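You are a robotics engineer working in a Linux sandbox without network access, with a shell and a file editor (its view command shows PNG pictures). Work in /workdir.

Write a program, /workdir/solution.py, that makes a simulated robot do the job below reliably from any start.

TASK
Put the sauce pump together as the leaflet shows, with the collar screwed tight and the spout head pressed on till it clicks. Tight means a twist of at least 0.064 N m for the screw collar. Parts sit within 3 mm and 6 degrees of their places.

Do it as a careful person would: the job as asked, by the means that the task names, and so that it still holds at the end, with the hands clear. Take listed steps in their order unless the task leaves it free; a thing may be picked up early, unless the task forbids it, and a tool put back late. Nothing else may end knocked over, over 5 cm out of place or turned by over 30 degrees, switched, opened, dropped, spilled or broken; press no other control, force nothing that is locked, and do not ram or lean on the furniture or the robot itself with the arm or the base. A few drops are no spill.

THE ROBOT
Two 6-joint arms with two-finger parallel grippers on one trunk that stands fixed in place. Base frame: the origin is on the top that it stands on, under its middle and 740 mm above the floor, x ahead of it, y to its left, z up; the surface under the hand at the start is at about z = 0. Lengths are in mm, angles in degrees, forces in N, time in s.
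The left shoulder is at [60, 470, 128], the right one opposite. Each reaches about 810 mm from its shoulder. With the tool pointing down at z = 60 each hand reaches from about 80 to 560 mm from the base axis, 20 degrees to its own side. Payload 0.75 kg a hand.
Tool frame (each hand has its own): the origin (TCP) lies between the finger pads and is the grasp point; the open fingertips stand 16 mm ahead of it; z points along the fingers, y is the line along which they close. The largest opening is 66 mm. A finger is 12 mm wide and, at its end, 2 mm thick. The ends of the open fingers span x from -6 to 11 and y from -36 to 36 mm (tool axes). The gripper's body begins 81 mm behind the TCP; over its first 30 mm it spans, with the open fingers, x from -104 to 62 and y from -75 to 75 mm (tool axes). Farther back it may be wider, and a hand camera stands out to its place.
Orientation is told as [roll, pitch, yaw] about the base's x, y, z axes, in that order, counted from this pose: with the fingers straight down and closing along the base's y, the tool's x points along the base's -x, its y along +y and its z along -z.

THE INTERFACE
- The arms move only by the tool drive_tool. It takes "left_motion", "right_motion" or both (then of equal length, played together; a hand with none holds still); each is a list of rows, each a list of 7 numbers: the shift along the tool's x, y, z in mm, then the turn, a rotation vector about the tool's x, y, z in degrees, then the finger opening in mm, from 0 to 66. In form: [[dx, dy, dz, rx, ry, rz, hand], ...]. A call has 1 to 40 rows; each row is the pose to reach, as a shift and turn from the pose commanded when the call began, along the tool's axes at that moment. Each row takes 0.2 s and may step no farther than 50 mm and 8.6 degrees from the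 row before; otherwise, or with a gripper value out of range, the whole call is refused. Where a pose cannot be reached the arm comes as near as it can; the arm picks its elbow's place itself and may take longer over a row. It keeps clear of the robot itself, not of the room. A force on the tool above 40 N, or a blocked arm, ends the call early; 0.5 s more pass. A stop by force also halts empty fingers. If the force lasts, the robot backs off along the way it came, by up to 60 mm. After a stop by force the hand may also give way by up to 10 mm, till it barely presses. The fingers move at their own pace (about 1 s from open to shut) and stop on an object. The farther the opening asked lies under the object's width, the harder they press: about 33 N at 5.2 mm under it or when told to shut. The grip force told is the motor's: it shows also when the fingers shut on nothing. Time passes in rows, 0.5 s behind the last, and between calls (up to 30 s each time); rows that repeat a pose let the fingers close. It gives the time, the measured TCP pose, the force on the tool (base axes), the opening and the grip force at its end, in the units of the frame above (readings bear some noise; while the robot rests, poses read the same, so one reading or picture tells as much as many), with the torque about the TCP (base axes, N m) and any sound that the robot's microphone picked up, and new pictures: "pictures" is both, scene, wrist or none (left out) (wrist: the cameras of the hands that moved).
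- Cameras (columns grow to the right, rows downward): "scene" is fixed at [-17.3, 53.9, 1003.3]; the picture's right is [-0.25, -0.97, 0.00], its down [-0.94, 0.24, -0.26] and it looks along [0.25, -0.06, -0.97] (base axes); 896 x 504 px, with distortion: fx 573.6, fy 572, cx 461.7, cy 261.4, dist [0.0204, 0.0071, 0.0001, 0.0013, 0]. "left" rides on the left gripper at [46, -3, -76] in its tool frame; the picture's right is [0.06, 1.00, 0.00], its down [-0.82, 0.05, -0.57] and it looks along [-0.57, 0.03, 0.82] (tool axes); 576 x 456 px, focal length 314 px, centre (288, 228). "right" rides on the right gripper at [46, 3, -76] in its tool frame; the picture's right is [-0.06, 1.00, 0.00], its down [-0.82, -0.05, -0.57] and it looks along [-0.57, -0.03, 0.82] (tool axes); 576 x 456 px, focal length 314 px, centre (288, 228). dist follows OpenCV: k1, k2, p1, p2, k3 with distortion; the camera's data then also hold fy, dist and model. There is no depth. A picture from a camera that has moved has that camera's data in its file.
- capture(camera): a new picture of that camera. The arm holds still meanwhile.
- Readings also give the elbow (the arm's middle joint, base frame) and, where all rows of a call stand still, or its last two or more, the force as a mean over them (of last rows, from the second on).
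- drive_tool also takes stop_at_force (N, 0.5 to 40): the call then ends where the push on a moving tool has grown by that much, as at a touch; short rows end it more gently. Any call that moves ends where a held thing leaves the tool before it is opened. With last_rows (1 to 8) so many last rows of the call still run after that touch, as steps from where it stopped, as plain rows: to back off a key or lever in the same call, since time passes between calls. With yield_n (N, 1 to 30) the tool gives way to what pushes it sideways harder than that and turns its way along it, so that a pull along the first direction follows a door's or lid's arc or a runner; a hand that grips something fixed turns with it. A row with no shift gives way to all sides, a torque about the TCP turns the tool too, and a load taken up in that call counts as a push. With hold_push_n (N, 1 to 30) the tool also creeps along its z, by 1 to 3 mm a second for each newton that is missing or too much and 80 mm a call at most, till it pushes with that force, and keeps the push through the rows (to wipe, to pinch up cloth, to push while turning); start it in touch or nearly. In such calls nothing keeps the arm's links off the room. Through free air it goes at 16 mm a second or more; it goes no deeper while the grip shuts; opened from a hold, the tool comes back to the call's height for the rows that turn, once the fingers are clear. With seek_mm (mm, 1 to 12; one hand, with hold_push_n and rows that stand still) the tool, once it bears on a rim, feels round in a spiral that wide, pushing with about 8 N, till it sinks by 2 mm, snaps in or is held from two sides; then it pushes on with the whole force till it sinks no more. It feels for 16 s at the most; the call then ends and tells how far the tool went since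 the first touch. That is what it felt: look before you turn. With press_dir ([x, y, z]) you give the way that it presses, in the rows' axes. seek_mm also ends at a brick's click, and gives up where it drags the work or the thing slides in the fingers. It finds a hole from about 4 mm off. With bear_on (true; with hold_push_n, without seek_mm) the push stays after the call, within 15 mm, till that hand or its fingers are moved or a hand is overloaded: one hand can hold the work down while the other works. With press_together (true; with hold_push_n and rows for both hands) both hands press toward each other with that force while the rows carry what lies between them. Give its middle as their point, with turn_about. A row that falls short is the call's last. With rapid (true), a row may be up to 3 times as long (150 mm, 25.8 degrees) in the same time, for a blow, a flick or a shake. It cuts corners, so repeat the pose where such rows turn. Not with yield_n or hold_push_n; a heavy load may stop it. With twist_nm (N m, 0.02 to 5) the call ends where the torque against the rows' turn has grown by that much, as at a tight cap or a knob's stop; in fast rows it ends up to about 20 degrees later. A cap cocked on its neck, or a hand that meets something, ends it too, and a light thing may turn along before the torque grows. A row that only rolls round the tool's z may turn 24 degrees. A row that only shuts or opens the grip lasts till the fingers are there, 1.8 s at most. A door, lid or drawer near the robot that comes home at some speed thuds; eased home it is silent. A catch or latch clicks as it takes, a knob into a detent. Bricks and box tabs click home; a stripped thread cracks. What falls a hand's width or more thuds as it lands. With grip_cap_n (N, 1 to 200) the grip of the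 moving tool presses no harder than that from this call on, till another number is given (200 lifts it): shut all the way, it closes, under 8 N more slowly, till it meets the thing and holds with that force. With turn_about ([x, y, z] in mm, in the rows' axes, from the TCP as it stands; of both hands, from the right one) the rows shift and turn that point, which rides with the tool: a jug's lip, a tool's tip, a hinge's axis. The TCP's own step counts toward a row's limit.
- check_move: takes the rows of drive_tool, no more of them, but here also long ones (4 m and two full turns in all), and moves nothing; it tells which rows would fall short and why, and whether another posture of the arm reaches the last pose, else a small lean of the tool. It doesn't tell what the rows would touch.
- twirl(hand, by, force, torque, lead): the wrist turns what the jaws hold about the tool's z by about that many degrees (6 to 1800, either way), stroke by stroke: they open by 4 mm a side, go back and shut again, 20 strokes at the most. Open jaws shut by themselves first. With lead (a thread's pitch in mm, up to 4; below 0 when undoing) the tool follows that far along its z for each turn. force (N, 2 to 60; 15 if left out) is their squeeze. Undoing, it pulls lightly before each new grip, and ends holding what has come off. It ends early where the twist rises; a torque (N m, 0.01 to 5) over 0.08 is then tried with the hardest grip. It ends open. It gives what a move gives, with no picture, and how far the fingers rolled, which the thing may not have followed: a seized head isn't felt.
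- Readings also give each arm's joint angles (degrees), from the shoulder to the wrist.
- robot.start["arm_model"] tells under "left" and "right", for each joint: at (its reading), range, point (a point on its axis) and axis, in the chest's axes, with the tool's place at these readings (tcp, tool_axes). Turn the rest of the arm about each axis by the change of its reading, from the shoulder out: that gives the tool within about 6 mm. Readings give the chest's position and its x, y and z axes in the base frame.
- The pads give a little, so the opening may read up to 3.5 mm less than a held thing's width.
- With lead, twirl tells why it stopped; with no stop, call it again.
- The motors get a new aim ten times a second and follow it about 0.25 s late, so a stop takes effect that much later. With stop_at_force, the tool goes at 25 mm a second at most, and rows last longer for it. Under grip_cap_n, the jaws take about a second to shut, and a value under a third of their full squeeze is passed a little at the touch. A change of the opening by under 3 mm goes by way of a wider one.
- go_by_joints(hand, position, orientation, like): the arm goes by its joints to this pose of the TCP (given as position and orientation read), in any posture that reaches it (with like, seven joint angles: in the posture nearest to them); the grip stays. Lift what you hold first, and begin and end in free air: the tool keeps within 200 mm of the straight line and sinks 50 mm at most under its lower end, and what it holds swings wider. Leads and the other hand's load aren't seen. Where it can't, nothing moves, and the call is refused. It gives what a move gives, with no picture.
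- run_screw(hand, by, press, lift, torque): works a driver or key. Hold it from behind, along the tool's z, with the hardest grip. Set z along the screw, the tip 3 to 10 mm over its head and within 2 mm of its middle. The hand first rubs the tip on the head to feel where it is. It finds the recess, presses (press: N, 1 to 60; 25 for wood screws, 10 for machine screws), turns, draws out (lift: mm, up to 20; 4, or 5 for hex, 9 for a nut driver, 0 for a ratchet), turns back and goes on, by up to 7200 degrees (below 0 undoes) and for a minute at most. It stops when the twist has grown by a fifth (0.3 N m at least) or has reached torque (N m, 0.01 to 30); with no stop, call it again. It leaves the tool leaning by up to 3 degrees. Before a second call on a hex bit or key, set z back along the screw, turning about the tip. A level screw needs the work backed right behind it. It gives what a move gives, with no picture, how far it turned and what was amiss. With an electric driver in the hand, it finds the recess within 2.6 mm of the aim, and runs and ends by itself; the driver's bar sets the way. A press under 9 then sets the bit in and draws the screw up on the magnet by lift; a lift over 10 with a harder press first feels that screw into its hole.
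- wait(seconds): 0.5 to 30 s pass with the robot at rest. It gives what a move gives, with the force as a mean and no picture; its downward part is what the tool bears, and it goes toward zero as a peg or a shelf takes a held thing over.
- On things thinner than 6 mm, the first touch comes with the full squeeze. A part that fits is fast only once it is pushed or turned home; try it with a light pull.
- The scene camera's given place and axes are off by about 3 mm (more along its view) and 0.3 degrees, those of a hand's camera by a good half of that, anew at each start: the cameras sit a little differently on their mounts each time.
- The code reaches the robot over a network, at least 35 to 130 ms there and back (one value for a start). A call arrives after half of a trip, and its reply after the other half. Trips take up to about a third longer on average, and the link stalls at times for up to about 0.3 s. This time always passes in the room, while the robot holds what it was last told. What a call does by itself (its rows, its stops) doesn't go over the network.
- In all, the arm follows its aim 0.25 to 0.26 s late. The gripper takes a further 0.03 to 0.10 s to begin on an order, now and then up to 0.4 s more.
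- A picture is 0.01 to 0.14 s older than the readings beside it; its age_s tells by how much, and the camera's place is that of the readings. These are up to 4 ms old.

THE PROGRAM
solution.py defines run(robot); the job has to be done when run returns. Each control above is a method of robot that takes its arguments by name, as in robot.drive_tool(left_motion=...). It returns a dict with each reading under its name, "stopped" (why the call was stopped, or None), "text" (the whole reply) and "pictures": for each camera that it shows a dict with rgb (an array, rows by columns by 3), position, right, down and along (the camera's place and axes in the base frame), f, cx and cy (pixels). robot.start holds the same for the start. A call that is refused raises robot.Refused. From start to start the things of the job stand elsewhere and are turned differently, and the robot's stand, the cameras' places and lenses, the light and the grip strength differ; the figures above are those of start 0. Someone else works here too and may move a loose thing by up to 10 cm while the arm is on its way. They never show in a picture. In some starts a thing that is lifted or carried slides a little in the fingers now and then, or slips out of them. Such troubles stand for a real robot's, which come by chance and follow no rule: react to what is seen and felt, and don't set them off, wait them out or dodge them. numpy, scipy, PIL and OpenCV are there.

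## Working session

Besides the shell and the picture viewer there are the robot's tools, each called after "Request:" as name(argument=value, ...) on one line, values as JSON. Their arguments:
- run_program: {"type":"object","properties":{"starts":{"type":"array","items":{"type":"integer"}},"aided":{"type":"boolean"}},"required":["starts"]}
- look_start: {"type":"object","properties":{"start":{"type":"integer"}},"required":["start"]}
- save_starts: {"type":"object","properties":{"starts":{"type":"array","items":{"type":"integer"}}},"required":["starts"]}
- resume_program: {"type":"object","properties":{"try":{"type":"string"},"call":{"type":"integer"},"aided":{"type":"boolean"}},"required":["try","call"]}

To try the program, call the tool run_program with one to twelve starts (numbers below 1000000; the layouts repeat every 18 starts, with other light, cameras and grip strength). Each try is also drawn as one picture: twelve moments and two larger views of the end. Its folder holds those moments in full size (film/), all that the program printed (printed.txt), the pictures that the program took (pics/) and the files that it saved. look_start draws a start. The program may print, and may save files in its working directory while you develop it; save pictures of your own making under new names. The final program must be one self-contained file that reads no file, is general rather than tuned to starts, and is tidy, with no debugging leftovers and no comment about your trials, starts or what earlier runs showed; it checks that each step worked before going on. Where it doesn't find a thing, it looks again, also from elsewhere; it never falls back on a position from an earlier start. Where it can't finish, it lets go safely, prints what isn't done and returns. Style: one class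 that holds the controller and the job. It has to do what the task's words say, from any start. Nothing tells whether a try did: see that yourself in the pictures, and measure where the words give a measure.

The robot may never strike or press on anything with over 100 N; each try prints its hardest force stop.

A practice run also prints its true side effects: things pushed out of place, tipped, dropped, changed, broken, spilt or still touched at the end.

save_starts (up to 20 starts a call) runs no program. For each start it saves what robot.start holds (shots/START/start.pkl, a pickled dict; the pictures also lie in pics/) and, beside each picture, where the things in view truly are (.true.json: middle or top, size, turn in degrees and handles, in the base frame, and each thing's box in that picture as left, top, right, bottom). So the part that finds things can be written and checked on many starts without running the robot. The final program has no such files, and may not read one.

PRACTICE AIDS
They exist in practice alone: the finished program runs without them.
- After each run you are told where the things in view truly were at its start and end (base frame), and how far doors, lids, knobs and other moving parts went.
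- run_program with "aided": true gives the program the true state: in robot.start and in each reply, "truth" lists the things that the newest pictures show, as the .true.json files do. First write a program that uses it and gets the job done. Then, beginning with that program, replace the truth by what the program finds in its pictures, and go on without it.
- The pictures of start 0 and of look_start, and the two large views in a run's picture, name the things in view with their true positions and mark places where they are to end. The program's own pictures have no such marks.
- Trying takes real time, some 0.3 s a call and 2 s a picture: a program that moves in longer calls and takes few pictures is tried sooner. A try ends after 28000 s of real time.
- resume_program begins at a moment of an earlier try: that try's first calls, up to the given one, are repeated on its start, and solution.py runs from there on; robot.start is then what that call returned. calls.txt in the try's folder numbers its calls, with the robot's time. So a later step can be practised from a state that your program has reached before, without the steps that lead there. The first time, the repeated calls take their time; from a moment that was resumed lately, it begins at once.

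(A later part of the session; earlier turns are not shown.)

```bash
cd /workdir && cat src/30_shapes.py src/40_vision.py
```

```text
# ---------------------------------------------------------------- shapes
# An edge is a row of eleven numbers: a point, the edge's direction, the change of colour that is expected
# from its left to its right (zero for any change), its weight and a zero.  Outlines run counter-clockwise.
# A row that ends in a colour instead marks a point that shows that colour.

ANY, FROM_BRIGHT = np.zeros(3), np.full(3, -0.58)
FROM_DARK, FROM_GREEN, FROM_RED = -FROM_BRIGHT, np.array([1.4, -1.4, 0]), np.array([-.7, 1.1, .3])
RED, GREEN, GREY, PLAIN = 8, 9, 10, 11


def edges(points, directions, tone=ANY, weight=1.0):
    rows = np.zeros((len(points), 11))
    rows[:, :3], rows[:, 3:6], rows[:, 6:9], rows[:, 9] = points, directions, tone, weight
    return rows


def line(start, end, tone=ANY, weight=1.0, step=2.5):
    span = np.subtract(end, start)
    count = max(2, round(length(span) / step))
    return edges(start + np.outer(np.arange(count) + .5, span / count), unit(span), tone, weight)


def ring(radius, z, tone=ANY, weight=1.0):
    angles = np.linspace(0, 2 * np.pi, int(14 + 1.8 * radius), endpoint=False)
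    outward = np.c_[np.cos(angles), np.sin(angles), 0 * angles]
    return edges(radius * outward + z * Z, np.cross(Z, outward), tone, weight)


def oblong(long, wide, z, corner=0.0, tone=ANY, weight=1.0, step=2.5):
    """The straight stretches of a level rectangle whose corners are rounded or cut."""
    sides = []
    for turn, (out, along) in zip((0, 90, 180, 270), ((long, wide), (wide, long)) * 2):
        ends = np.array([[out / 2, corner - along / 2, z], [out / 2, along / 2 - corner, z]]) @ rot(Z * turn).T
        sides.append(line(*ends, tone, weight, step))
    return np.vstack(sides)


def posts(side, low, high, tone=ANY, weight=1.0):
    return np.vstack([line([x, y, low], [x, y, high], tone, weight)
                      for x in (-side / 2, side / 2) for y in (-side / 2, side / 2)])


def tinted(colour, weight, *lines):
    rows = np.vstack(lines)
    rows[:, 9:] = weight, colour
    return rows


def rod(radius, start, end, tone=ANY, weight=1.0):
    """A solid cylinder; a number for an end is a height on the z axis."""
    start, end = (Z * end if np.isscalar(end) else np.array(end, float) for end in (start, end))
    return Record(radius=radius, start=start, span=length(end - start), axis=unit(end - start), tone=tone,
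                  weight=weight)


def block(long, wide, low, high):
    return np.array([[-long / 2, -wide / 2, low], [long / 2, wide / 2, high]])


def shape(*lines, rods=(), blocks=(), ball=0.0):
    return Record(edges=np.vstack([np.empty((0, 11)), *lines]), rods=rods, blocks=blocks, ball=ball)


def outline(form, eye):
    """The edges of a shape, the limbs of its round parts and the horizon that a ball mirrors, as seen from eye."""
    rows = [form.edges]
    for part in form.rods:
        toward = eye - part.start
        toward = toward - part.axis * (toward @ part.axis)
        if part.weight and length(toward) > 1.3 * part.radius:
            cosine, toward = part.radius / length(toward), unit(toward)
            for side in (1, -1):
                out = toward * cosine + side * np.cross(part.axis, toward) * np.sqrt(1 - cosine ** 2)
                ends = part.start + part.radius * out + np.outer([.5, part.span - .5], part.axis)
                rows.append(line(*ends[::side], part.tone, part.weight))
    if form.ball:
        toward = eye - form.ball * Z
        sine = form.ball / length(toward)
        first = unit(np.cross(toward, [.1, .2, 1.0]))
        axes = np.array([first, np.cross(unit(toward), first), unit(toward)])
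        limb = ring(form.ball * np.sqrt(1 - sine ** 2), form.ball * sine)
        rows.append(edges(limb[:, :3] @ axes + form.ball * Z, limb[:, 3:6] @ axes, weight=.7))
        level = ring(1.0, 0.0)
        rows.append(edges(form.ball * (unit(unit(toward) + level[:, :3]) + Z), level[:, 3:6]))
    return np.vstack(rows)


def hidden(form, points, eye, slack=0.25):
    """Which of the points the shape's solid parts hide from eye."""
    ray, result = eye - points + 1e-9, np.zeros(len(points), bool)
    for low, high in form.blocks:
        first, second = (low + slack - points) / ray, (high - slack - points) / ray
        result |= np.minimum(first, second).max(1).clip(0) < np.maximum(first, second).min(1).clip(None, 1)
    for part in form.rods:
        height, climb = (points - part.start) @ part.axis, ray @ part.axis + 1e-9
        first, second = (slack - height) / climb, (part.span - slack - height) / climb
        enter, leave = np.minimum(first, second).clip(0), np.maximum(first, second).clip(None, 1)
        aside, drift = points - part.start - np.outer(height, part.axis), ray - np.outer(climb, part.axis)
        nearest = np.clip(-(aside * drift).sum(1) / ((drift * drift).sum(1) + 1e-9), enter, leave)
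        result |= (enter < leave) & (length(aside + drift * nearest[:, None]) < part.radius - slack)
    return result


def clearance(form, points):
    """How far each of the points lies from the shape's solid parts."""
    gaps = [length(np.maximum(low - points, points - high).clip(0)) for low, high in form.blocks]
    for part in form.rods:
        height = (points - part.start) @ part.axis
        aside = length(points - part.start - height[..., None] * part.axis) - part.radius
        gaps.append(np.hypot(aside.clip(0), np.maximum(-height, height - part.span).clip(0)))
    if form.ball:
        gaps.append(length(points - form.ball * Z) - form.ball)
    return np.min(gaps, 0)


def walls(long, wide, height, thick):
    return ([block(thick, wide, 0, height) + X * side * (long - thick) / 2 for side in (1, -1)]
            + [block(long, thick, 0, height) + Y * side * (wide - thick) / 2 for side in (1, -1)])


TRAY = shape(oblong(170.3, 260.4, 9.5, 15, FROM_GREEN, step=6), oblong(170.3, 260.4, 0, 15, FROM_GREEN, .3, 6),
             tinted(GREEN, 2, oblong(150, 240, 5, step=25), oblong(70, 160, 5, step=25)),
             blocks=walls(170, 260, 9.5, 5),
             rods=[rod(11, [44 * side, 73 * side, 0], [44 * side, 73 * side, 14], weight=0) for side in (1, -1)])
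SHAPES = {
    "lid tray": TRAY,
    "parts tray": TRAY,
    "leaflet": shape(oblong(297, 420, 2, step=8), tinted(GREY, 1, oblong(285, 408, 2, step=16)),
                     blocks=[block(297, 420, 0, 2)]),
    "stand": shape(blocks=[np.array([[-300, -32, 0], [32, 32, 600]])],
                   rods=[rod(50, 0, 70)] + [rod(radius, place * [1, 1, 0], place * [1, 1, 0] + height * Z)
                                            for place in SHOULDER.values() for radius, height in ((102, 22), (58, 175))]),
    "jar": shape(oblong(189.4, 109.2, 85.3, 14, FROM_BRIGHT, step=5), oblong(186.2, 106, 85.3, 12, FROM_DARK, step=5),
                 tinted(GREY, 1, oblong(150, 70, 85, step=15)), blocks=[block(188, 108, 0, 84)]),
    "label": shape(tinted(RED, 1, *(line([x, -55, 35], [x, -55, 51]) for x in range(-35, 36, 7)))),
    "lid": shape(oblong(196.8, 116.6, 11.8, 2, step=6), oblong(49.7, 49.7, 29.6, 1),
                 oblong(37.6, 37.6, 29.6, 1, weight=.4), oblong(49.7, 49.7, 11.8, 1, FROM_DARK),
                 posts(49.7, 11.8, 29.6), tinted(GREY, 2, oblong(175, 95, 12, step=15)),
                 blocks=[block(180, 100, 0, 9.8), block(196, 116, 9.8, 11.8), block(49.7, 49.7, 11.8, 29.6)]),
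    "barrel": shape(ring(14.1, 102.3, FROM_DARK), ring(23.95, 86.4), ring(23.95, 82.4, weight=.5),
                    ring(15.9, 0, weight=.5),
                    rods=[rod(15.9, 0, 82.4), rod(23.95, 82.4, 86.4), rod(15.4, 86.4, 102.3, weight=.4)]),
    "ball": shape(tinted(GREY, .8, ring(1.5, 13)), tinted(PLAIN, .3, ring(15, 6)), ball=8.0),
    "spring": shape(ring(12.3, 34.5), ring(9.6, 34.5, FROM_DARK), *(ring(12.3, z, weight=.4) for z in (1, 12, 23)),
                    tinted(GREY, .5, ring(5, 34.5)), rods=[rod(12.3, 0, 34.5, weight=.3)]),
    "plunger": shape(ring(12.7, 13.8), ring(12.7, 0, weight=.5), ring(4.9, 86),
                     tinted(GREY, 1, line(4 * Z, 82 * Z)),
                     rods=[rod(12.7, 0, 13.8), rod(5.8, 13.8, 84.5)]),
    "collar": shape(ring(21.2, 16.5, FROM_DARK), ring(21.2, 1, FROM_DARK), ring(7.4, 16.5),
                    tinted(GREY, 1, ring(14, 9)),
                    rods=[rod(21.2, 1, 16.5, FROM_DARK)]),
    "head": shape(ring(14.4, 33, weight=.3), ring(16.85, 30.3, FROM_RED), ring(16.85, 18.3, FROM_RED),
                  ring(12.65, .5, FROM_RED),
                  tinted(RED, 2, ring(11, 24), ring(7, 9), line([17, 0, 23.5], [60, 0, 23.5])),
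                  rods=[rod(16.85, 18.3, 30.3, FROM_RED), rod(12.65, .5, 18.3, FROM_RED), rod(14, 29, 33, weight=0),
                        rod(3.9, [17, 0, 23.5], [60.5, 0, 23.5], FROM_RED),
                        rod(3.9, [62.7, 0, 21.5], [68, 0, 11], FROM_RED)]),
}


# ---------------------------------------------------------------- pictures

# One finger at no opening, in tool axes: tip, tip, root, carriage, carriage, back.
FINGER = np.array([[8.83, 0, 16.05], [-1.5, 0, 16.1], [-28.15, 7.1, -60], [-2, 70, -70], [21, 48, -38], [21, 24, -37],
                   [15.85, 22.45, -25]])


def project(view, points):
    """Columns and rows of points in a view, and their depths."""
    local = (points - view.camera[:3, 3]) @ view.camera[:3, :3]
    return local[..., :2] / np.maximum(local[..., 2:], 1.0) * view.focal + view.centre, local[..., 2]


def sample(image, places, method=cv2.INTER_LINEAR):
    """The image's values at a two-dimensional array of places."""
    return cv2.remap(image, places.astype(np.float32), None, method)


def make_view(name, picture, read, joints, gap):
    """A picture without distortion, with the part of it that the fingers leave free."""
    rgb, centre = np.asarray(picture["rgb"], np.uint8), np.array([picture["cx"], picture["cy"]]) - .5
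    view = Record(name=name, focal=picture["f"], centre=centre, read=read, joints=joints, gap=gap, maps=None,
                  jitter=np.zeros(6), fingers=None)
    free = np.full(rgb.shape[:2], 255, np.uint8)
    if name == "scene":
        lens = [np.array([[view.focal, 0, centre[0]], [0, fy, centre[1]], [0, 0, 1]])
                for fy in (picture.get("fy", view.focal), view.focal)]
        rgb, free = (cv2.undistort(image, lens[0], np.asarray(picture.get("dist", np.zeros(5)), float), None, lens[1])
                     for image in (rgb, free))
        axes = Rotation.from_matrix(np.array([picture[key] for key in ("right", "down", "along")]).T).as_matrix()
        view.given = frame(picture["position"], axes)
    else:
        view.camera = MOUNT[name]
        fingers = [(FINGER + Y * gap / 2) * [1, side, 1] for side in (1, -1)]
        for corners in fingers:
            cv2.fillPoly(free, [project(view, corners)[0].round().astype(np.int32)], 0)
        view.fingers = shape(*(line(*np.array(ends)[::side], FROM_DARK, step=1.5)
                               for side, (tip, heel, root, *_, back) in zip((1, -1), fingers)
                               for ends in ((tip, heel), (heel, .6 * heel + .4 * root), (.6 * tip + .4 * back, tip))))
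    view.rgb = rgb
    view.free = cv2.erode(free, np.ones((5, 5) if name == "scene" else (15, 15), np.uint8), borderValue=255) > 250
    view.free[:2] = view.free[-2:] = view.free[:, :2] = view.free[:, -2:] = False
    return view


def in_sight(view, places):
    columns, rows = (np.clip(places[..., k] + .5, 0, view.free.shape[1 - k] - 1).astype(int) for k in (0, 1))
    return view.free[rows, columns]


def set_camera(view, errors):
    """Works out where the tools and the camera truly were when the picture was taken."""
    view.tools, view.twists = {}, {}
    for hand in SIDE:
        motion, view.twists[hand] = arm_error(hand, view.joints[hand], errors[hand])
        view.tools[hand] = motion @ view.read[hand]
    if view.name == "scene":
        view.camera = nudged(view.given, errors["scene"])
    else:
        view.camera = view.tools[view.name] @ nudged(MOUNT[view.name], errors[view.name][MOUNT_ERRORS])
    view.camera = nudged(view.camera, view.jitter)


def place_in(view, body):
    """A body's pose in the base frame; that of a held body is kept in its hand's frame."""
    return view.tools[body.hand] @ body.pose if body.hand else body.pose


def seen_edges(view, body, others=(), pose=None):
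    """A body's edges in the base frame that nothing known hides, with their places and normals in the picture."""
    pose, eye = place_in(view, body) if pose is None else pose, view.camera[:3, 3]
    near_eye = carry(inverse(pose), eye)
    rows = outline(body.shape, near_eye)
    rows = rows[(rows[:, 10] > 0) | ~hidden(body.shape, rows[:, :3], near_eye)]
    rows[:, :3], rows[:, 3:6] = carry(pose, rows[:, :3]), rows[:, 3:6] @ pose[:3, :3].T
    for other in others:
        if other is not body and len(rows):
            back = inverse(place_in(view, other))
            rows = rows[~hidden(other.shape, carry(back, rows[:, :3]), carry(back, eye))]
    places, depths = project(view, rows[:, :3])
    along = project(view, rows[:, :3] + rows[:, 3:6])[0] - places
    rows[:, 9] *= np.minimum(1.0, length(along) * 1.2) * (depths > 20)
    return rows, places, unit(along)[:, ::-1] * [-1, 1]


def edge_profiles(view, body, others, reach):
    """The edges in the picture across each of a body's own, and how these move with a twist of the body."""
    rows, places, normals = seen_edges(view, body, others)
    if body.shape is not view.fingers:
        keep = in_sight(view, places) & (rows[:, 9] > 0) & (rows[:, 10] == 0)
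        rows, places, normals = rows[keep], places[keep], normals[keep]
    if len(rows) < 4:
        return None
    offsets = np.arange(-reach - 2, reach + 3)
    across = places[:, None] + normals[:, None] * offsets[:, None]
    aside = normals[:, None, ::-1] * [1, -1]
    left, middle, right = (sample(view.rgb, across + aside * step, cv2.INTER_CUBIC).astype(np.float32)
                           for step in (-1.2, 0, 1.2))
    colours = (left + middle + right) / 3
    change, crossing = colours[:, 2:] - colours[:, :-2], length(right - left)[:, 1:-1]
    tones = rows[:, None, 6:9]
    contrast = np.where(tones.any(2), (change * tones).sum(2), length(change))
    before, peak, after = contrast[:, :-2], contrast[:, 1:-1], contrast[:, 2:]
    found = offsets[2:-2] + ((after - before) / (2 * np.maximum(2 * peak - before - after, 1e-3))).clip(-.5, .5)
    clear = (peak - .5 * crossing[:, 1:-1]).clip(0) / (colours[:, 2:-2].mean(2) + 60)
    strength = clear ** 2 / (clear ** 2 + .12 ** 2) * (peak > before) * (peak >= after)
    if body.shape is not view.fingers:
        strength *= in_sight(view, across[:, 2:-2])
    depth = (rows[:, :3] - view.camera[:3, 3]) @ view.camera[:3, 2]
    slope = np.c_[normals * view.focal, -((places - view.centre) * normals).sum(1)] / depth[:, None]
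    slope = slope @ view.camera[:3, :3].T
    return Record(found=found, strength=strength, weight=rows[:, 9], places=places, normals=normals,
                  slopes=np.c_[np.radians(np.cross(rows[:, :3], slope)), slope])


def pull(profile, moved, width):
    """How far each edge is drawn by the picture's edges within about width pixels, and how surely."""
    gaps = profile.found - moved[:, None]
    shares = profile.strength / (1 + (gaps / width) ** 2) ** 2
    total = shares.sum(1)
    return (shares * gaps).sum(1) / (total + 1e-9), profile.weight * total / (total + .3)


def twists_about(origin, axes):
    """Twists about the base's origin for turns about these axes through origin and shifts along them."""
    return np.hstack([joint_twists(axes.T, origin, np.zeros(3)), np.vstack([np.zeros((3, 3)), axes])])


def adjust(views, bodies, others, errors, widths, calibrate=False):
    """Moves the bodies, and if asked the errors of arms and cameras, till the outlines lie on the pictures' edges.

    Each body is held to its guess by its spread.  Each picture's camera may be a little off by itself.
    """
    spreads = [body.spread for body in bodies] + [JITTER] * len(views)
    names = list(errors) if calibrate else []
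    spreads += [SCENE_SPREAD if name == "scene" else ERROR_SPREAD for name in names]
    ends = np.cumsum([0] + [len(spread) for spread in spreads])
    slots = [slice(*ends[k:k + 2]) for k in range(len(spreads))]
    view_slots, error_slots = slots[len(bodies):], dict(zip(names, slots[len(bodies) + len(views):]))
    prior = np.concatenate(spreads) ** -2.0
    for width in widths:
        terms = []
        for view, view_slot in zip(views, view_slots):
            eye = view.camera[:3, 3]
            fingers = [Record(shape=view.fingers, hand=view.name, pose=np.eye(4))] * (calibrate and bool(view.fingers))
            for body, slot in zip(bodies + fingers, slots[:len(bodies)] + [None]):
                profile = edge_profiles(view, body, others if slot else (), int(2.5 * width + 2))
                if profile is None:
                    continue
                links = np.zeros((6, ends[-1]))
                links[:, view_slot] = -twists_about(eye, np.eye(3)) * (body.hand != view.name)
                if slot:
                    axes = view.tools[body.hand][:3, :3] if body.hand else np.eye(3)
                    links[:, slot] = twists_about(place_in(view, body)[:3, 3], axes)
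                if calibrate and view.name == "scene":
                    links[:, error_slots["scene"]] = -twists_about(eye, np.eye(3))
                elif calibrate:
                    mount = twists_about(eye, view.tools[view.name][:3, :3])
                    links[:, error_slots[view.name]] = -np.c_[view.twists[view.name] * (not body.hand), mount]
                used = links.any(0).nonzero()[0]
                terms.append((profile, used, profile.slopes @ links[:, used], body))
        strayed = np.concatenate([step_between(body.guess, body.pose) for body in bodies]
                                 + [view.jitter for view in views] + [errors[name] for name in names])
        step = np.zeros(ends[-1])
        for _ in range(4):
            stiffness, force = np.diag(prior), -prior * (strayed + step)
            for profile, used, slopes, _body in terms:
                gaps, sureness = pull(profile, slopes @ step[used], width)
                weights = sureness * min(1.0, 60 / profile.weight.sum()) / max(width, 1.0) ** 2 * 2
                stiffness[np.ix_(used, used)] += slopes.T @ (slopes * weights[:, None])
                force[used] += slopes.T @ (weights * gaps)
            step += 1.4 * np.linalg.solve(stiffness, force)
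        for body, slot in zip(bodies, slots):
            body.pose = nudged(body.pose, step[slot])
        for name in names:
            errors[name] = errors[name] + step[error_slots[name]]
        for view, slot in zip(views, view_slots):
            view.jitter = view.jitter + step[slot]
            set_camera(view, errors)
    doubt = np.sqrt(np.diag(np.linalg.inv(stiffness)))
    for body, slot in zip(bodies, slots):
        mine = [(pull(profile, slopes @ step[used], 1.0)[1].sum(), profile.weight.sum())
                for profile, used, slopes, owner in terms if owner is body]
        matched, body.seen = np.sum(mine, 0) if mine else (0.0, 0.0)
        body.match, body.doubt = matched / (body.seen + 3), doubt[slot]


def colour_maps(image):
    """How surely each pixel is red, green, grey (against the wood's tint), and as plain as table or tray."""
    r, g, b = np.moveaxis(image + 5, 2, 0)
    wood = (r > 1.08 * g) & (r < 1.4 * g) & (g > 1.12 * b) & (g > 90)
    bluer = b / r - (np.median((b / r)[wood]) if wood.sum() > 2000 else .66)
    red, green, grey = np.clip([(r / g - 1.35) / .3, np.minimum(.92 - r / g, .94 - b / g) / .06,
                                np.minimum(r / g - .84, bluer - .04) / .06], 0, 1)
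    return [red, green, grey, 1 - np.maximum(red, grey)]


def edge_maps(view):
    """For eight directions, how clear an edge of that direction lies near each pixel; then the colour maps."""
    if view.maps is None:
        image = cv2.GaussianBlur(view.rgb.astype(np.float32), (0, 0), .7)
        right, down = (cv2.Sobel(image, cv2.CV_32F, *order, scale=.25) for order in ((1, 0), (0, 1)))
        xx, xy, yy = ((first * second).sum(2) for first, second in ((right, right), (right, down), (down, down)))
        power = (xx + yy) / (cv2.blur(image.mean(2), (5, 5)) + 60) ** 2
        clear, double = power / (power + .15 ** 2) * view.free, np.arctan2(2 * xy, xx - yy)
        maps = [clear * np.cos(double - k * np.pi / 4).clip(0) for k in range(8)]
        maps = [cv2.GaussianBlur(cv2.dilate(one.astype(np.float32), np.ones((2, 2))), (0, 0), .8) for one in maps]
        view.maps = (255 * np.array(maps + colour_maps(image)) * view.free).astype(np.uint8)
    return view.maps


def sweep(view, rows, normals, origin, steps):
    """For each small step of these edges about origin, the weight that finds an edge and the weight in sight."""
    if not len(rows):
        return np.zeros((2, len(steps)))
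    local, arm = carry(inverse(view.camera), rows[:, :3]), rows[:, :3] - origin
    moves = np.concatenate([np.radians(np.cross(np.eye(3)[:, None], arm)), np.eye(3)[:, None] + 0 * arm])
    moves = np.moveaxis(moves @ view.camera[:3, :3], 2, 0).astype(np.float32)
    x, y, z = steps.astype(np.float32) @ moves + local.T[:, None].astype(np.float32)
    scale, (height, width) = view.focal / np.maximum(z, 1), view.free.shape
    pixels = ((y * scale + view.centre[1] + .5).clip(0, height - 1).astype(np.int32) * width
              + (x * scale + view.centre[0] + .5).clip(0, width - 1).astype(np.int32))
    bins = np.round(np.arctan2(normals[:, 1], normals[:, 0]) / np.pi * 8).astype(np.int32) % 8
    bins = np.maximum(bins, rows[:, 10].astype(np.int32))
    weight = rows[:, 9].astype(np.float32)
    return np.array([edge_maps(view).take(pixels + bins * height * width) @ weight / 255,
                     view.free.take(pixels) @ weight])


def grid(*ranges):
    """All steps within the six half ranges, each given with its spacing as a pair, or as 0."""
    axes = [np.arange(-(one[0] // one[1]), one[0] // one[1] + 1) * one[1] if one else [0.0] for one in ranges]
    return np.stack(np.meshgrid(*axes, indexing="ij"), -1).reshape(-1, 6)


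def search(views, body, others, steps, stride=1):
    """Moves the body by the step that lays it best on the pictures; gives a score for that."""
    found, seen = total = np.zeros((2, len(steps)))
    for view in views:
        origin, axes = place_in(view, body)[:3, 3], view.tools[body.hand][:3, :3] if body.hand else np.eye(3)
        place, depth = project(view, origin)
        if depth > 20 and (abs(place - view.centre) < view.centre + 100 * view.focal / depth).all():
            rows, _, normals = seen_edges(view, body, others)
            turned = (steps.reshape(-1, 3) @ axes.T).reshape(-1, 6)
            total += stride * sweep(view, rows[::stride], normals[::stride], origin, turned)
    scores = (found - .3 * seen) / np.sqrt(seen + 30)
    body.pose = nudged(body.pose, steps[scores.argmax()])
    return scores.max()


def colour_match(views, body, others):
    """The share of a body's marked points that show their colour, for the colour that is found least."""
    total = np.full((4, 2), .1)
    for view in views:
        rows, _, normals = seen_edges(view, body, others)
        for colour in set(rows[:, 10]) - {0}:
            chosen = rows[:, 10] == colour
            total[int(colour) - RED] += sweep(view, rows[chosen], normals[chosen], 0, np.zeros((1, 6)))[:, 0]
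    return (total[:, 0] / total[:, 1]).min()


def best_turn(view, bodies, others):
    """The turn of the camera that lays these bodies best on its picture, and the weight of edges then found."""
    rows, places, normals = (np.concatenate(one) for one in zip(*(seen_edges(view, body, others) for body in bodies)))
    near = (rows[:, 9] > .4) & (rows[:, 10] == 0) & (abs(places - view.centre) < view.centre + 40).all(1)
    steps = grid((7, .5), (7, .5), (6, 1.5), 0, 0, 0)
    steps[:, :3] = steps[:, :3] @ view.camera[:3, :3].T
    found, seen = sweep(view, rows[near], normals[near], view.camera[:3, 3], steps)
    best = np.argmax(found - .15 * seen)
    return -steps[best], found[best]


def rough_errors(views, bodies, others):
    """A first estimate of an arm's errors, from how far each of its pictures looks aside."""
    slopes, offsets = [], []
    for view in views:
        turn, found = best_turn(view, bodies, others)
        if found > 25:
            eye, axes = view.camera[:3, 3], view.camera[:3, :3]
            twists = np.c_[view.twists[view.name], twists_about(eye, np.eye(3)) @ turn]
            ahead = np.radians(np.cross(twists[:3].T, eye + 250 * axes[:, 2])).T + twists[3:]
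            seen = np.vstack([3 * axes[:, 2] @ twists[:3], axes[:, :2].T @ ahead])
            slopes.append(seen[:, :-1])
            offsets.append(seen[:, -1])
    errors, weights = np.zeros(len(ERROR_SPREAD)), np.ones(len(slopes))
    for _ in range(10 * bool(slopes)):
        stiffness = np.einsum("n,nij,nik->jk", weights, slopes, slopes) + np.diag(9 / ERROR_SPREAD[:14] ** 2)
        errors[:14] = np.linalg.solve(stiffness, np.einsum("n,nij,ni->j", weights, slopes, offsets))
        weights = 1 / (1 + (length(np.array(slopes) @ errors[:14] - offsets) / 5) ** 2)
    return errors


JITTER = np.array([.08, .08, .08, .4, .4, .4])
SCENE_SPREAD = np.array([.3, .3, .3, 3, 3, 4])
```

```bash
cd /workdir && cat src/50_job.py
```

```text
# ---------------------------------------------------------------- the hands and the job's measures

# What the joints' commands must lead by: always, and in the direction in which they move.
SAG = np.array([0, -.95, -.4, 0, -.12, 0])
FRICTION = np.array([.2, .65, .45, .25, .25, .15])
RUN_UP = np.array([.6, -.9, -.7, .7, .8, .7])
LOWEST_JOINTS, HIGHEST_JOINTS = np.array([-165, -90, 22, -100, 8, -168]), np.array([165, 66, 160, 100, 120, 168])
ELBOW_OVERHANG = 78.0
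PARK = {hand: frame([300, 440 * side, 260], pointing(0)) for hand, side in SIDE.items()}
OTHER = {"left": "right", "right": "left"}
OPEN = 66.0

# The hand as balls in tool axes (x, y, z, radius); a finger's y counts from its inner face.
FINGER_BALLS = np.array([[0, 1, 14.5, 1.6], [7.3, 1, 14.5, 1.6], [-1, 3.5, 7, 3.5], [7, 3.5, 7, 3.5], [-3, 6, -2, 5],
                         [7, 6, -2, 5], [-7, 11, -14, 8], [8, 11, -14, 8], [-12, 15, -30, 11], [11, 15, -30, 11],
                         [-15, 19, -48, 14], [14, 19, -48, 14], [0, 20, -68, 16]])
PALM_BALLS = np.array([[0, y, -88, 22] for y in range(-60, 61, 24)] + [[50, 0, -82, 15], [32, 0, -84, 10]]
                      + [[x, y, z, 22] for x, z in ((-92, -116), (-65, -125)) for y in (-12, 12)]
                      + [[0, 0, z, 42] for z in (-125, -165, -205)])
PINCH = np.array([3.6, 0, 9.0])

# Where a part may be pinched: height on its axis, width there, and the tool's leans from that axis.
# The first way is the one in which it is fitted, with no more than the fit's lean.
PINCHES = {"lid": [(21.5, 49.6, (0, 10, 20))],
           "barrel": [(95.5, 31, (0, 12, 25)), (50, 32, (45, 60))],
           "ball": [(9.5, 16, (0, 15, 30, 45))],
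           "spring": [(27, 24.6, (0, 12, 25)), (22, 24.6, (45, 60))],
           "plunger": [(68, 11.6, (0, 12, 25)), (40, 11.6, (45, 60))],
           "collar": [(10, 42, (0, 15, 30))],
           "head": [(23, 33.7, (0, 12, 25))]}

# The parts in the leaflet's order: what each goes on, the height of its foot on that, and its turns that fit;
# then, counted from that seat, the heights at which it enters and at which the hand lets it go.
FITS = {"lid": Record(base="jar", seat=77, turns=(0, 180), entry=8, release=0, lean=10),
        "barrel": Record(base="lid", seat=-53, turns=range(0, 360, 30), entry=82, release=0, lean=12),
        "ball": Record(base="barrel", seat=4, turns=range(0, 360, 30), entry=98, release=100, lean=30),
        "spring": Record(base="barrel", seat=28, turns=range(0, 360, 30), entry=74, release=59, lean=12),
        "plunger": Record(base="barrel", seat=64, turns=range(0, 360, 30), entry=38, release=0, lean=12),
        "collar": Record(base="plunger", seat=25, turns=range(0, 360, 30), entry=61, release=7, lean=0),
        "head": Record(base="plunger", seat=71.3, turns=(-90,), entry=15, release=0, lean=12)}
# How a part may have come to rest other than upright: its axis' tilt and its roll about that axis.
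TUMBLES = {"barrel": [(84.5, 0)], "spring": [(90, 0)], "plunger": [(95.5, 0)], "collar": [(180, 0), (90, 0)],
           "head": [(180, 0), (90, 80), (90, -80)]}
LARGE, SMALL = ("lid", "lid tray", "parts tray", "jar"), ("collar", "head", "barrel", "plunger", "spring", "ball")
TABLE, BEHIND_TABLE = np.array([[-70, -440], [550, 440]]), np.array([[420, -250], [720, 350]])
LEAST_MATCH, SURE_MATCH, ATTEMPTS = .33, .42, 7
# Where the left hand looks to see its half of the table, and from which turn and pitch.
SURVEY = ((270, 300, 20, 25), (270, 300, -70, 5), (130, 240, -50, 20), (60, 150, 0, 15), (250, 110, -70, 15),
          (270, 100, 20, -5), (300, 60, -10, 30), (300, 130, 100, 10), (420, 220, 30, 10))
FLOORS = {"lid tray": ((83, 128), 4.0), "parts tray": ((83, 128), 4.0), "lid": ((98, 58), 11.8)}
SQUARE_DEPTH, THREAD_PITCH, TIGHT_TWIST = 15.0, 3.0, .12
HOPS = [0 * X] + [radius * rot(Z * turn) @ X for radius, first in ((1.6, 0), (3.2, 30))
                  for turn in first + np.array([0, 180, 60, 240, 120, 300])]
HELD = (.7, 1, 1, .7, .4, .7)


def within_limits(joints):
    """Whether the arm can take these joint angles with its elbow still over the table."""
    if joints is None or (joints < LOWEST_JOINTS).any() or (joints > HIGHEST_JOINTS).any():
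        return False
    swing, shoulder = np.radians(joints[:2])
    return (UPPER_ARM[0] * np.cos(shoulder) + UPPER_ARM[2] * np.sin(shoulder)) * np.sin(swing) > -ELBOW_OVERHANG


def looking_at(point, yaw, pitch, distance):
    """The tool's pose from which the hand's camera sees the point between the fingertips."""
    axes = pointing(yaw, pitch)
    return frame(point - axes @ (np.array([46, 0, -76]) + distance * unit(np.array([-.5, 0, .87]))), axes)


def hand_balls(gap):
    finger = FINGER_BALLS + [0, gap / 2, 0, 0]
    return np.vstack([np.stack([finger, finger * [1, -1, 1, 1]], 1).reshape(-1, 4), PALM_BALLS])


def hand_bottom(pose):
    balls = hand_balls(OPEN)
    return (carry(pose, balls[:, :3])[:, 2] - balls[:, 3]).min()


def extremes(form, pose):
    """The lowest and the highest point of a shape in this pose."""
    heights = [carry(pose, form.ball * Z)[2] + side * form.ball for side in (1, -1)] * bool(form.ball)
    for low, high in form.blocks:
        reach = abs(pose[2, :3]) @ (high - low) / 2
        heights += [carry(pose, (low + high) / 2)[2] + side * reach for side in (1, -1)]
    for part in form.rods:
        reach = part.radius * np.sqrt(max(0.0, 1 - (pose[2, :3] @ part.axis) ** 2))
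        heights += [carry(pose, part.start + part.axis * along)[2] + side * reach
                    for along in (0, part.span) for side in (1, -1)]
    return min(heights), max(heights)


def resting(name, tilt=0, roll=0, turns=(0,)):
    """Poses in which a thing rests on the table with its middle over the origin."""
    pose = frame(axes=rot(Y * tilt) @ rot(Z * roll)) @ frame(-Z * np.mean(extremes(SHAPES[name], frame())))
    return [upright(-Z * extremes(SHAPES[name], pose)[0], turn) @ pose for turn in turns]


def rests(name, fallen):
    """The poses with which to scan the table for a thing, and those to try at the likeliest places."""
    if name not in SMALL:
        every = resting(name, -61, 0, range(-30, 30, 2)) if name == "leaflet" else resting(name, 0, 0, range(0, 180, 3))
        every = [shifted(pose, 4 * Z * (name == "lid")) for pose in every]
        return every[::2], every
    first = [frame(), frame(7 * Z)] if name == "ball" else [frame()]
    every = resting(name, turns=range(0, 360, 10)) if name == "head" else list(first)
    for tilt, roll in TUMBLES.get(name, ()):
        if fallen or tilt == 180:
            poses = resting(name, tilt, roll, range(0, 360, 10) if name == "head" or tilt < 180 else (0,))
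            first, every = first + poses[::2] * (tilt < 180), every + poses
    return first, every


def backed(pose, distance):
    return shifted(pose, -distance * pose[:3, 2])


def middle_of(body):
    return carry(body.pose, Z * np.mean(extremes(body.shape, frame())))


def around(place, reach):
    return place[:2] + np.array([[-reach], [reach]])


def spread_of(body, height=1.0):
    """How far a thing at rest may be from its guess: turns, then shifts."""
    tilt = .1 if abs(body.pose[2, 2]) > .999 else 3
    return tilt, tilt, 3, 5, 5, height


def body_of(name, pose, spread=(.1, .1, 3, 5, 5, .3)):
    return Record(name=name, shape=SHAPES[name], pose=pose, guess=pose, spread=np.array(spread, float), hand=None,
                  match=0.0, seen=0.0, lost=False)


class PumpJob:
    """The controller and the job.  A step that goes wrong raises RuntimeError, and is then begun anew."""

    def __init__(self, robot):
        self.robot = robot
        self.errors = {"left": 0 * ERROR_SPREAD, "right": 0 * ERROR_SPREAD, "scene": 0 * SCENE_SPREAD}
        self.things, self.fixtures, self.built = {}, {"stand": body_of("stand", frame())}, ["jar"]
        self.heard, self.failed_grasps, self.setbacks = "", [], 0
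        self.note(robot.start)
        self.command = dict(self.read)
        self.goal = dict(self.joints)
        self.way = {hand: np.zeros(6) for hand in SIDE}
        self.trim = {hand: np.zeros(6) for hand in SIDE}
        self.opening = {hand: OPEN for hand in SIDE}

    # ------------------------------------------------------------ readings and pictures

    def note(self, reply):
        self.reply = reply
        self.heard += str(reply.get("heard") or "")
        self.read = {hand: frame(reply[hand + "_position"], Rotation.from_euler(
            "xyz", reply[hand + "_orientation"], degrees=True).as_matrix() @ DOWN) for hand in SIDE}
        self.joints = {hand: np.array(reply[hand + "_joint angles"], float)[[0, 1, 3, 4, 5, 6]] for hand in SIDE}
        return reply

    def tool(self, hand):
        return arm_error(hand, self.joints[hand], self.errors[hand])[0] @ self.read[hand]

    def gap(self, hand):
        return self.reply[hand + "_finger_gap"]

    def look(self, camera):
        if camera in SIDE:
            reply, gap = self.drive(camera, self.leading(camera, [self.goal[camera]]), "wrist"), self.gap(camera)
        else:
            reply, gap = self.robot.capture(camera=camera), None
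        view = make_view(camera, reply["pictures"][camera], self.read, self.joints, gap)
        set_camera(view, self.errors)
        return view

    def held(self, hand):
        return next((body for body in self.things.values() if body.hand == hand), None)

    def world_pose(self, body):
        return self.tool(body.hand) @ body.pose if body.hand else body.pose

    def solids(self):
        return [body for body in self.things.values() if body.shape is not TRAY and not body.lost]

    # ------------------------------------------------------------ moving

    def joints_to(self, hand, pose):
        """The readings at which the tool truly has this pose, or None if the arm can't take it."""
        joints = joints_for(hand, shifted(pose, -25 * unit(pose[:3, 3] - SHOULDER[hand])))
        for _ in range(3):
            if joints is not None:
                joints = joints_for(hand, inverse(arm_error(hand, joints, self.errors[hand])[0]) @ pose)
        return joints if within_limits(joints) else None

    def reach(self, hand, pose):
        joints = self.joints_to(hand, pose)
        if joints is None:
            raise RuntimeError("a pose was out of reach")
        return joints

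    def restart_from_readings(self, hand):
        self.command[hand], self.goal[hand], self.way[hand] = self.read[hand], self.joints[hand], np.zeros(6)

    def reset_aim(self, hand):
        """Makes the pose that the arm is told known again; the hand has to be in free air."""
        position, orientation, joints = (self.reply[f"{hand}_{key}"] for key in ("position", "orientation", "joint angles"))
        self.restart_from_readings(hand)
        self.trim[hand] = np.zeros(6)
        self.note(self.robot.go_by_joints(hand=hand, position=np.add(position, 8 * Z).tolist(), orientation=orientation,
                                          like=joints))
        self.command[hand] = shifted(self.command[hand], 8 * Z)

    def drive(self, hand, commands, pictures="none", **options):
        """Plays commanded joint angles, one row each or more where the step is long."""
        poses = [self.command[hand]]
        for joints in commands:
            last, step = poses[-1], step_between(poses[-1], chain(hand, joints)[0])
            count = int(max(length(step[:3]) / 8, length(step[3:]) / 46)) + 1
            poses += [nudged(last, step * k / count) for k in range(1, count + 1)]
        for first in range(1, len(poses), 40):
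            steps = [inverse(self.command[hand]) @ pose for pose in poses[first:first + 40]]
            rows = [[*step[:3, 3].tolist(), *rotvec(step).tolist(), self.opening[hand]] for step in steps]
            self.note(self.robot.drive_tool(**{hand + "_motion": rows}, pictures=pictures, **options))
            self.command[hand] = poses[first + len(rows) - 1]
            if self.reply["stopped"]:
                self.restart_from_readings(hand)
                raise RuntimeError(self.reply["stopped"])
        return self.reply

    def leading(self, hand, path):
        """The commands that make the joints follow this path against their friction."""
        commands = []
        for joints in path:
            change = (joints - self.goal[hand]) / .06
            self.way[hand] = (self.way[hand] + change * (abs(change) > .15)).clip(-1, 1)
            self.goal[hand] = joints
            commands.append(joints + SAG + self.trim[hand] + FRICTION * self.way[hand])
        return commands

    def line_to(self, hand, start, end, pace):
        """Joint angles along a straight line of the tool, at most pace mm apart."""
        first, last = chain(hand, start)[0][:3, 3], chain(hand, end)[0][:3, 3]
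        count = int(max(length(last - first) / pace, length(end - start) / min(6.0, pace / 2))) + 1
        path = []
        for share in np.arange(1, count) / count:
            between = start + share * (end - start)
            straight = joints_for(hand, frame(first + share * (last - first), chain(hand, between)[0][:3, :3]))
            path.append(straight if within_limits(straight) and abs(straight - between).max() < 40 else between)
        return path + [end]

    def move(self, hand, *poses, pace=32.0):
        """Takes the tool along straight lines through these poses."""
        path = [self.goal[hand]]
        for pose in poses:
            path += self.line_to(hand, path[-1], self.reach(hand, pose), pace)
        self.drive(hand, self.leading(hand, path[1:] + path[-1:]))

    def settle(self, hand, pose, tolerance=.5):
        """Brings the tool exactly to a pose in free air; each try comes from a little above and aside."""
        end = self.reach(hand, pose)
        for gain in (.9, .6, .6, .6, .6):
            path = self.line_to(hand, self.goal[hand], end + RUN_UP, 25)
            commands = self.leading(hand, path + [end + RUN_UP * share for share in (1, .7, .4, .15, 0, 0)])
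            self.way[hand][[0, 3, 5]] = 0
            self.drive(hand, commands + self.leading(hand, [end]))
            miss = step_between(self.tool(hand), pose)
            miss = max(length(miss[3:5]), abs(miss[5]) / 2, length(miss[:3]))
            if miss < tolerance:
                return
            self.trim[hand] = (self.trim[hand] + gain * (end - self.joints[hand])).clip(-1.5, 1.5)
        if miss > 4:
            self.reset_aim(hand)
            raise RuntimeError("the hand didn't get to its pose")

    def grip(self, hand, opening):
        self.opening[hand] = float(min(opening, OPEN))
        self.drive(hand, self.leading(hand, [self.goal[hand]]))

    def ceiling(self, start, end):
        """The height above which nothing stands between two places, even if a loose part was moved meanwhile."""
        way = np.linspace(start[:2], end[:2], 20)
        return max([105.0 * ("barrel" not in self.built), 40.0]
                   + [extremes(body.shape, body.pose)[1] for body in self.things.values() if not body.hand
                      and (body.name not in self.built or length(way - body.pose[:2, 3]).min() < 190)])

    def climb(self, hand, pose, height):
        """Poses from this one up to a height: straight up where the arm can, and away from the camera's pole."""
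        poses = [pose]
        while poses[-1][2, 3] < height - 3:
            up = shifted(poses[-1], Z * min(30.0, height - poses[-1][2, 3]))
            outward = (up[:3, 3] - SHOULDER[hand]) * [1, 1, 0]
            aside = (shifted(up, unit(outward) * np.sign(350 - length(outward)) * by) for by in range(0, 160, 6))
            poses.append(next((one for one in aside if self.joints_to(hand, one) is not None), up))
        clear = shifted(poses[-1], X * (150 - poses[-1][0, 3]))
        return poses + [clear] * bool(length(poses[-1][:2, 3]) < 150 and self.joints_to(hand, clear) is not None)

    def go_over(self, hand, pose):
        """Goes up till hand and load clear everything, across, and down to the pose."""
        here, load = chain(hand, self.goal[hand])[0], self.held(hand)
        here = arm_error(hand, self.goal[hand], self.errors[hand])[0] @ here
        hanging = max(one[2, 3] - min(hand_bottom(one), extremes(load.shape, one @ load.pose)[0] if load else np.inf)
                      for one in (here, pose))
        height = self.ceiling(here[:3, 3], pose[:3, 3]) + 20 + hanging
        self.move(hand, *self.climb(hand, here, height)[1:], *self.climb(hand, pose, height)[::-1])
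        miss = step_between(self.tool(hand), pose)
        if length(miss[:3]) > 5 or length(miss[3:]) > 16:
            self.reset_aim(hand)
            raise RuntimeError("the arm fell short")

    def park(self, hand):
        if length(self.tool(hand)[:3, 3] - PARK[hand][:3, 3]) > 50:
            self.go_over(hand, PARK[hand])

    # ------------------------------------------------------------ planning

    def floor_at(self, places, part=None):
        """The height of what a part would stand on at these places."""
        heights = 0.0 * places[..., 2]
        for name, (half_size, top) in FLOORS.items():
            body = self.things.get(name)
            if body and body is not part and not body.hand and not body.lost:
                inside = (abs(carry(inverse(body.pose), places)[..., :2]) < half_size).all(-1)
                heights = np.maximum(heights, inside * (top + body.pose[2, 3] * (name == "lid")))
        return heights

    def room(self, poses, gap, without=()):
        """The least room that the hand has in these poses, counted more strictly for its bulky parts."""
        balls = hand_balls(gap)
        centres = np.array([carry(pose, balls[:, :3]) for pose in poses])
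        margins = balls[:, 3] + (-balls[:, 2] / 12).clip(0, 6)
        rooms = [20 * ((centres[..., 2] - margins).min() - self.floor_at(poses[0][:3, 3]))]
        for body in (*self.things.values(), *self.fixtures.values()):
            if body.name not in without and not body.hand and not body.lost:
                gaps = clearance(body.shape, carry(inverse(body.pose), centres)) - margins
                rooms.append(gaps.min() * (2 if body.shape is TRAY else 1))
        return min(rooms)

    def strain(self, hand, pose):
        """A cost for how awkward a pose is for the arm; infinite where it can't take it."""
        joints = joints_for(hand, pose)
        if joints is None or not 45 < joints[2] < 115 or joints[4] > 105:
            joints = self.joints_to(hand, pose)
        if not within_limits(joints) or joints[2] < 30 or abs(joints[5]) > 160:
            return np.inf
        return (max(0.0, 50 - joints[2]) / 14) ** 2 + (joints[5] / 110) ** 4 + (joints[3] / 50) ** 2

    def grasps(self, part, most_lean):
        """Ways to take a part with the jaws level: the tool's pose in the part's frame, the width, a cost."""
        for height, width, leans in PINCHES[part.name]:
            for lean in {side * one for one in leans for side in (1, -1) if one <= most_lean}:
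                for turn in range(0, 360, 90 if part.name == "lid" else 15):
                    grasp = frame(height * Z, pointing(turn, lean)) @ frame(-PINCH)
                    taking = part.pose @ grasp
                    if abs(taking[2, 1]) > .3 or taking[2, 2] > -.45 or part.name == "head" and abs(wrap(turn, 180)) > 45:
                        continue
                    failures = sum(length(step_between(taking, other)) < 25 for other in self.failed_grasps)
                    yield grasp, width, abs(lean) / 8 + 10 * abs(taking[2, 1]) + 5 * failures

    def plan(self, part, goals, most_lean, headroom):
        """The easiest hand, grasp and goal with which to take a part to one of the goals, or None."""
        best, options = Record(cost=100.0, hand=None), []
        for grasp, width, cost in self.grasps(part, most_lean):
            for hand in SIDE:
                taking = part.pose @ grasp
                strain = sum(self.strain(hand, one) for one in (taking, backed(taking, 45), shifted(taking, 30 * Z))) / 2
                options.append((cost + strain, hand, grasp, width))
        for cost, hand, grasp, width in sorted(options, key=lambda option: option[0]):
            if cost >= best.cost:
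                break
            way = [backed(part.pose @ grasp, back) for back in (0, 20, 45)]
            way += [shifted(way[-1], Z * up) for up in (30, 60, 100)]
            spare, room = max(((spare, self.room(way, min(OPEN, width + spare), [part.name])) for spare in (22, 14, 8)),
                              key=lambda one: min(one[1], 8) + one[0] / 5)
            if room < .5:
                continue
            cost += (22 - spare) / 5 + 12 / (room + .5)
            for goal, extra in goals:
                if cost + extra < best.cost and length(goal[:2, 3] - SHOULDER[hand][:2]) < 680:
                    way = [goal @ grasp, shifted(goal @ grasp, Z * headroom), backed(goal @ grasp, 45)]
                    total = cost + extra + self.strain(hand, way[1]) * (3 if headroom else 1)
                    if total < best.cost and self.strain(hand, way[0]) + self.strain(hand, way[2]) < np.inf:
                        total += 12 / max(.01, self.room(way, width + 14, [part.name, *self.built * (headroom > 0)]))
                        if total < best.cost:
                            best = Record(cost=total, hand=hand, grasp=grasp, goal=goal, width=width, spare=spare)
        return best if best.hand else None

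    def free_spots(self, part):
        """The roomiest places to stand a part on that both arms reach, each with a cost."""
        spots = np.array([[x, y, 0.0] for x in range(110, 420, 10) for y in range(-100, 110, 10)])
        spots[:, 2] = self.floor_at(spots, part)
        worth = np.full(len(spots), 70.0)
        for other in (*self.things.values(), *self.fixtures.values()):
            if other is not part and not other.lost:
                gaps = clearance(other.shape, carry(inverse(self.world_pose(other)), spots + 5 * Z))
                worth = np.minimum(worth, 3 * (gaps - 22) if other.shape is TRAY else gaps - 20)
        farthest = np.max([length(spots[:, :2] - SHOULDER[hand][:2]) for hand in SIDE], 0)
        worth -= .8 * (farthest - 515).clip(0)
        for _ in range(6):
            spot = spots[worth.argmax()]
            yield spot, (70 - worth.max()) / 12
            worth[length(spots - spot) < 35] = -np.inf
```

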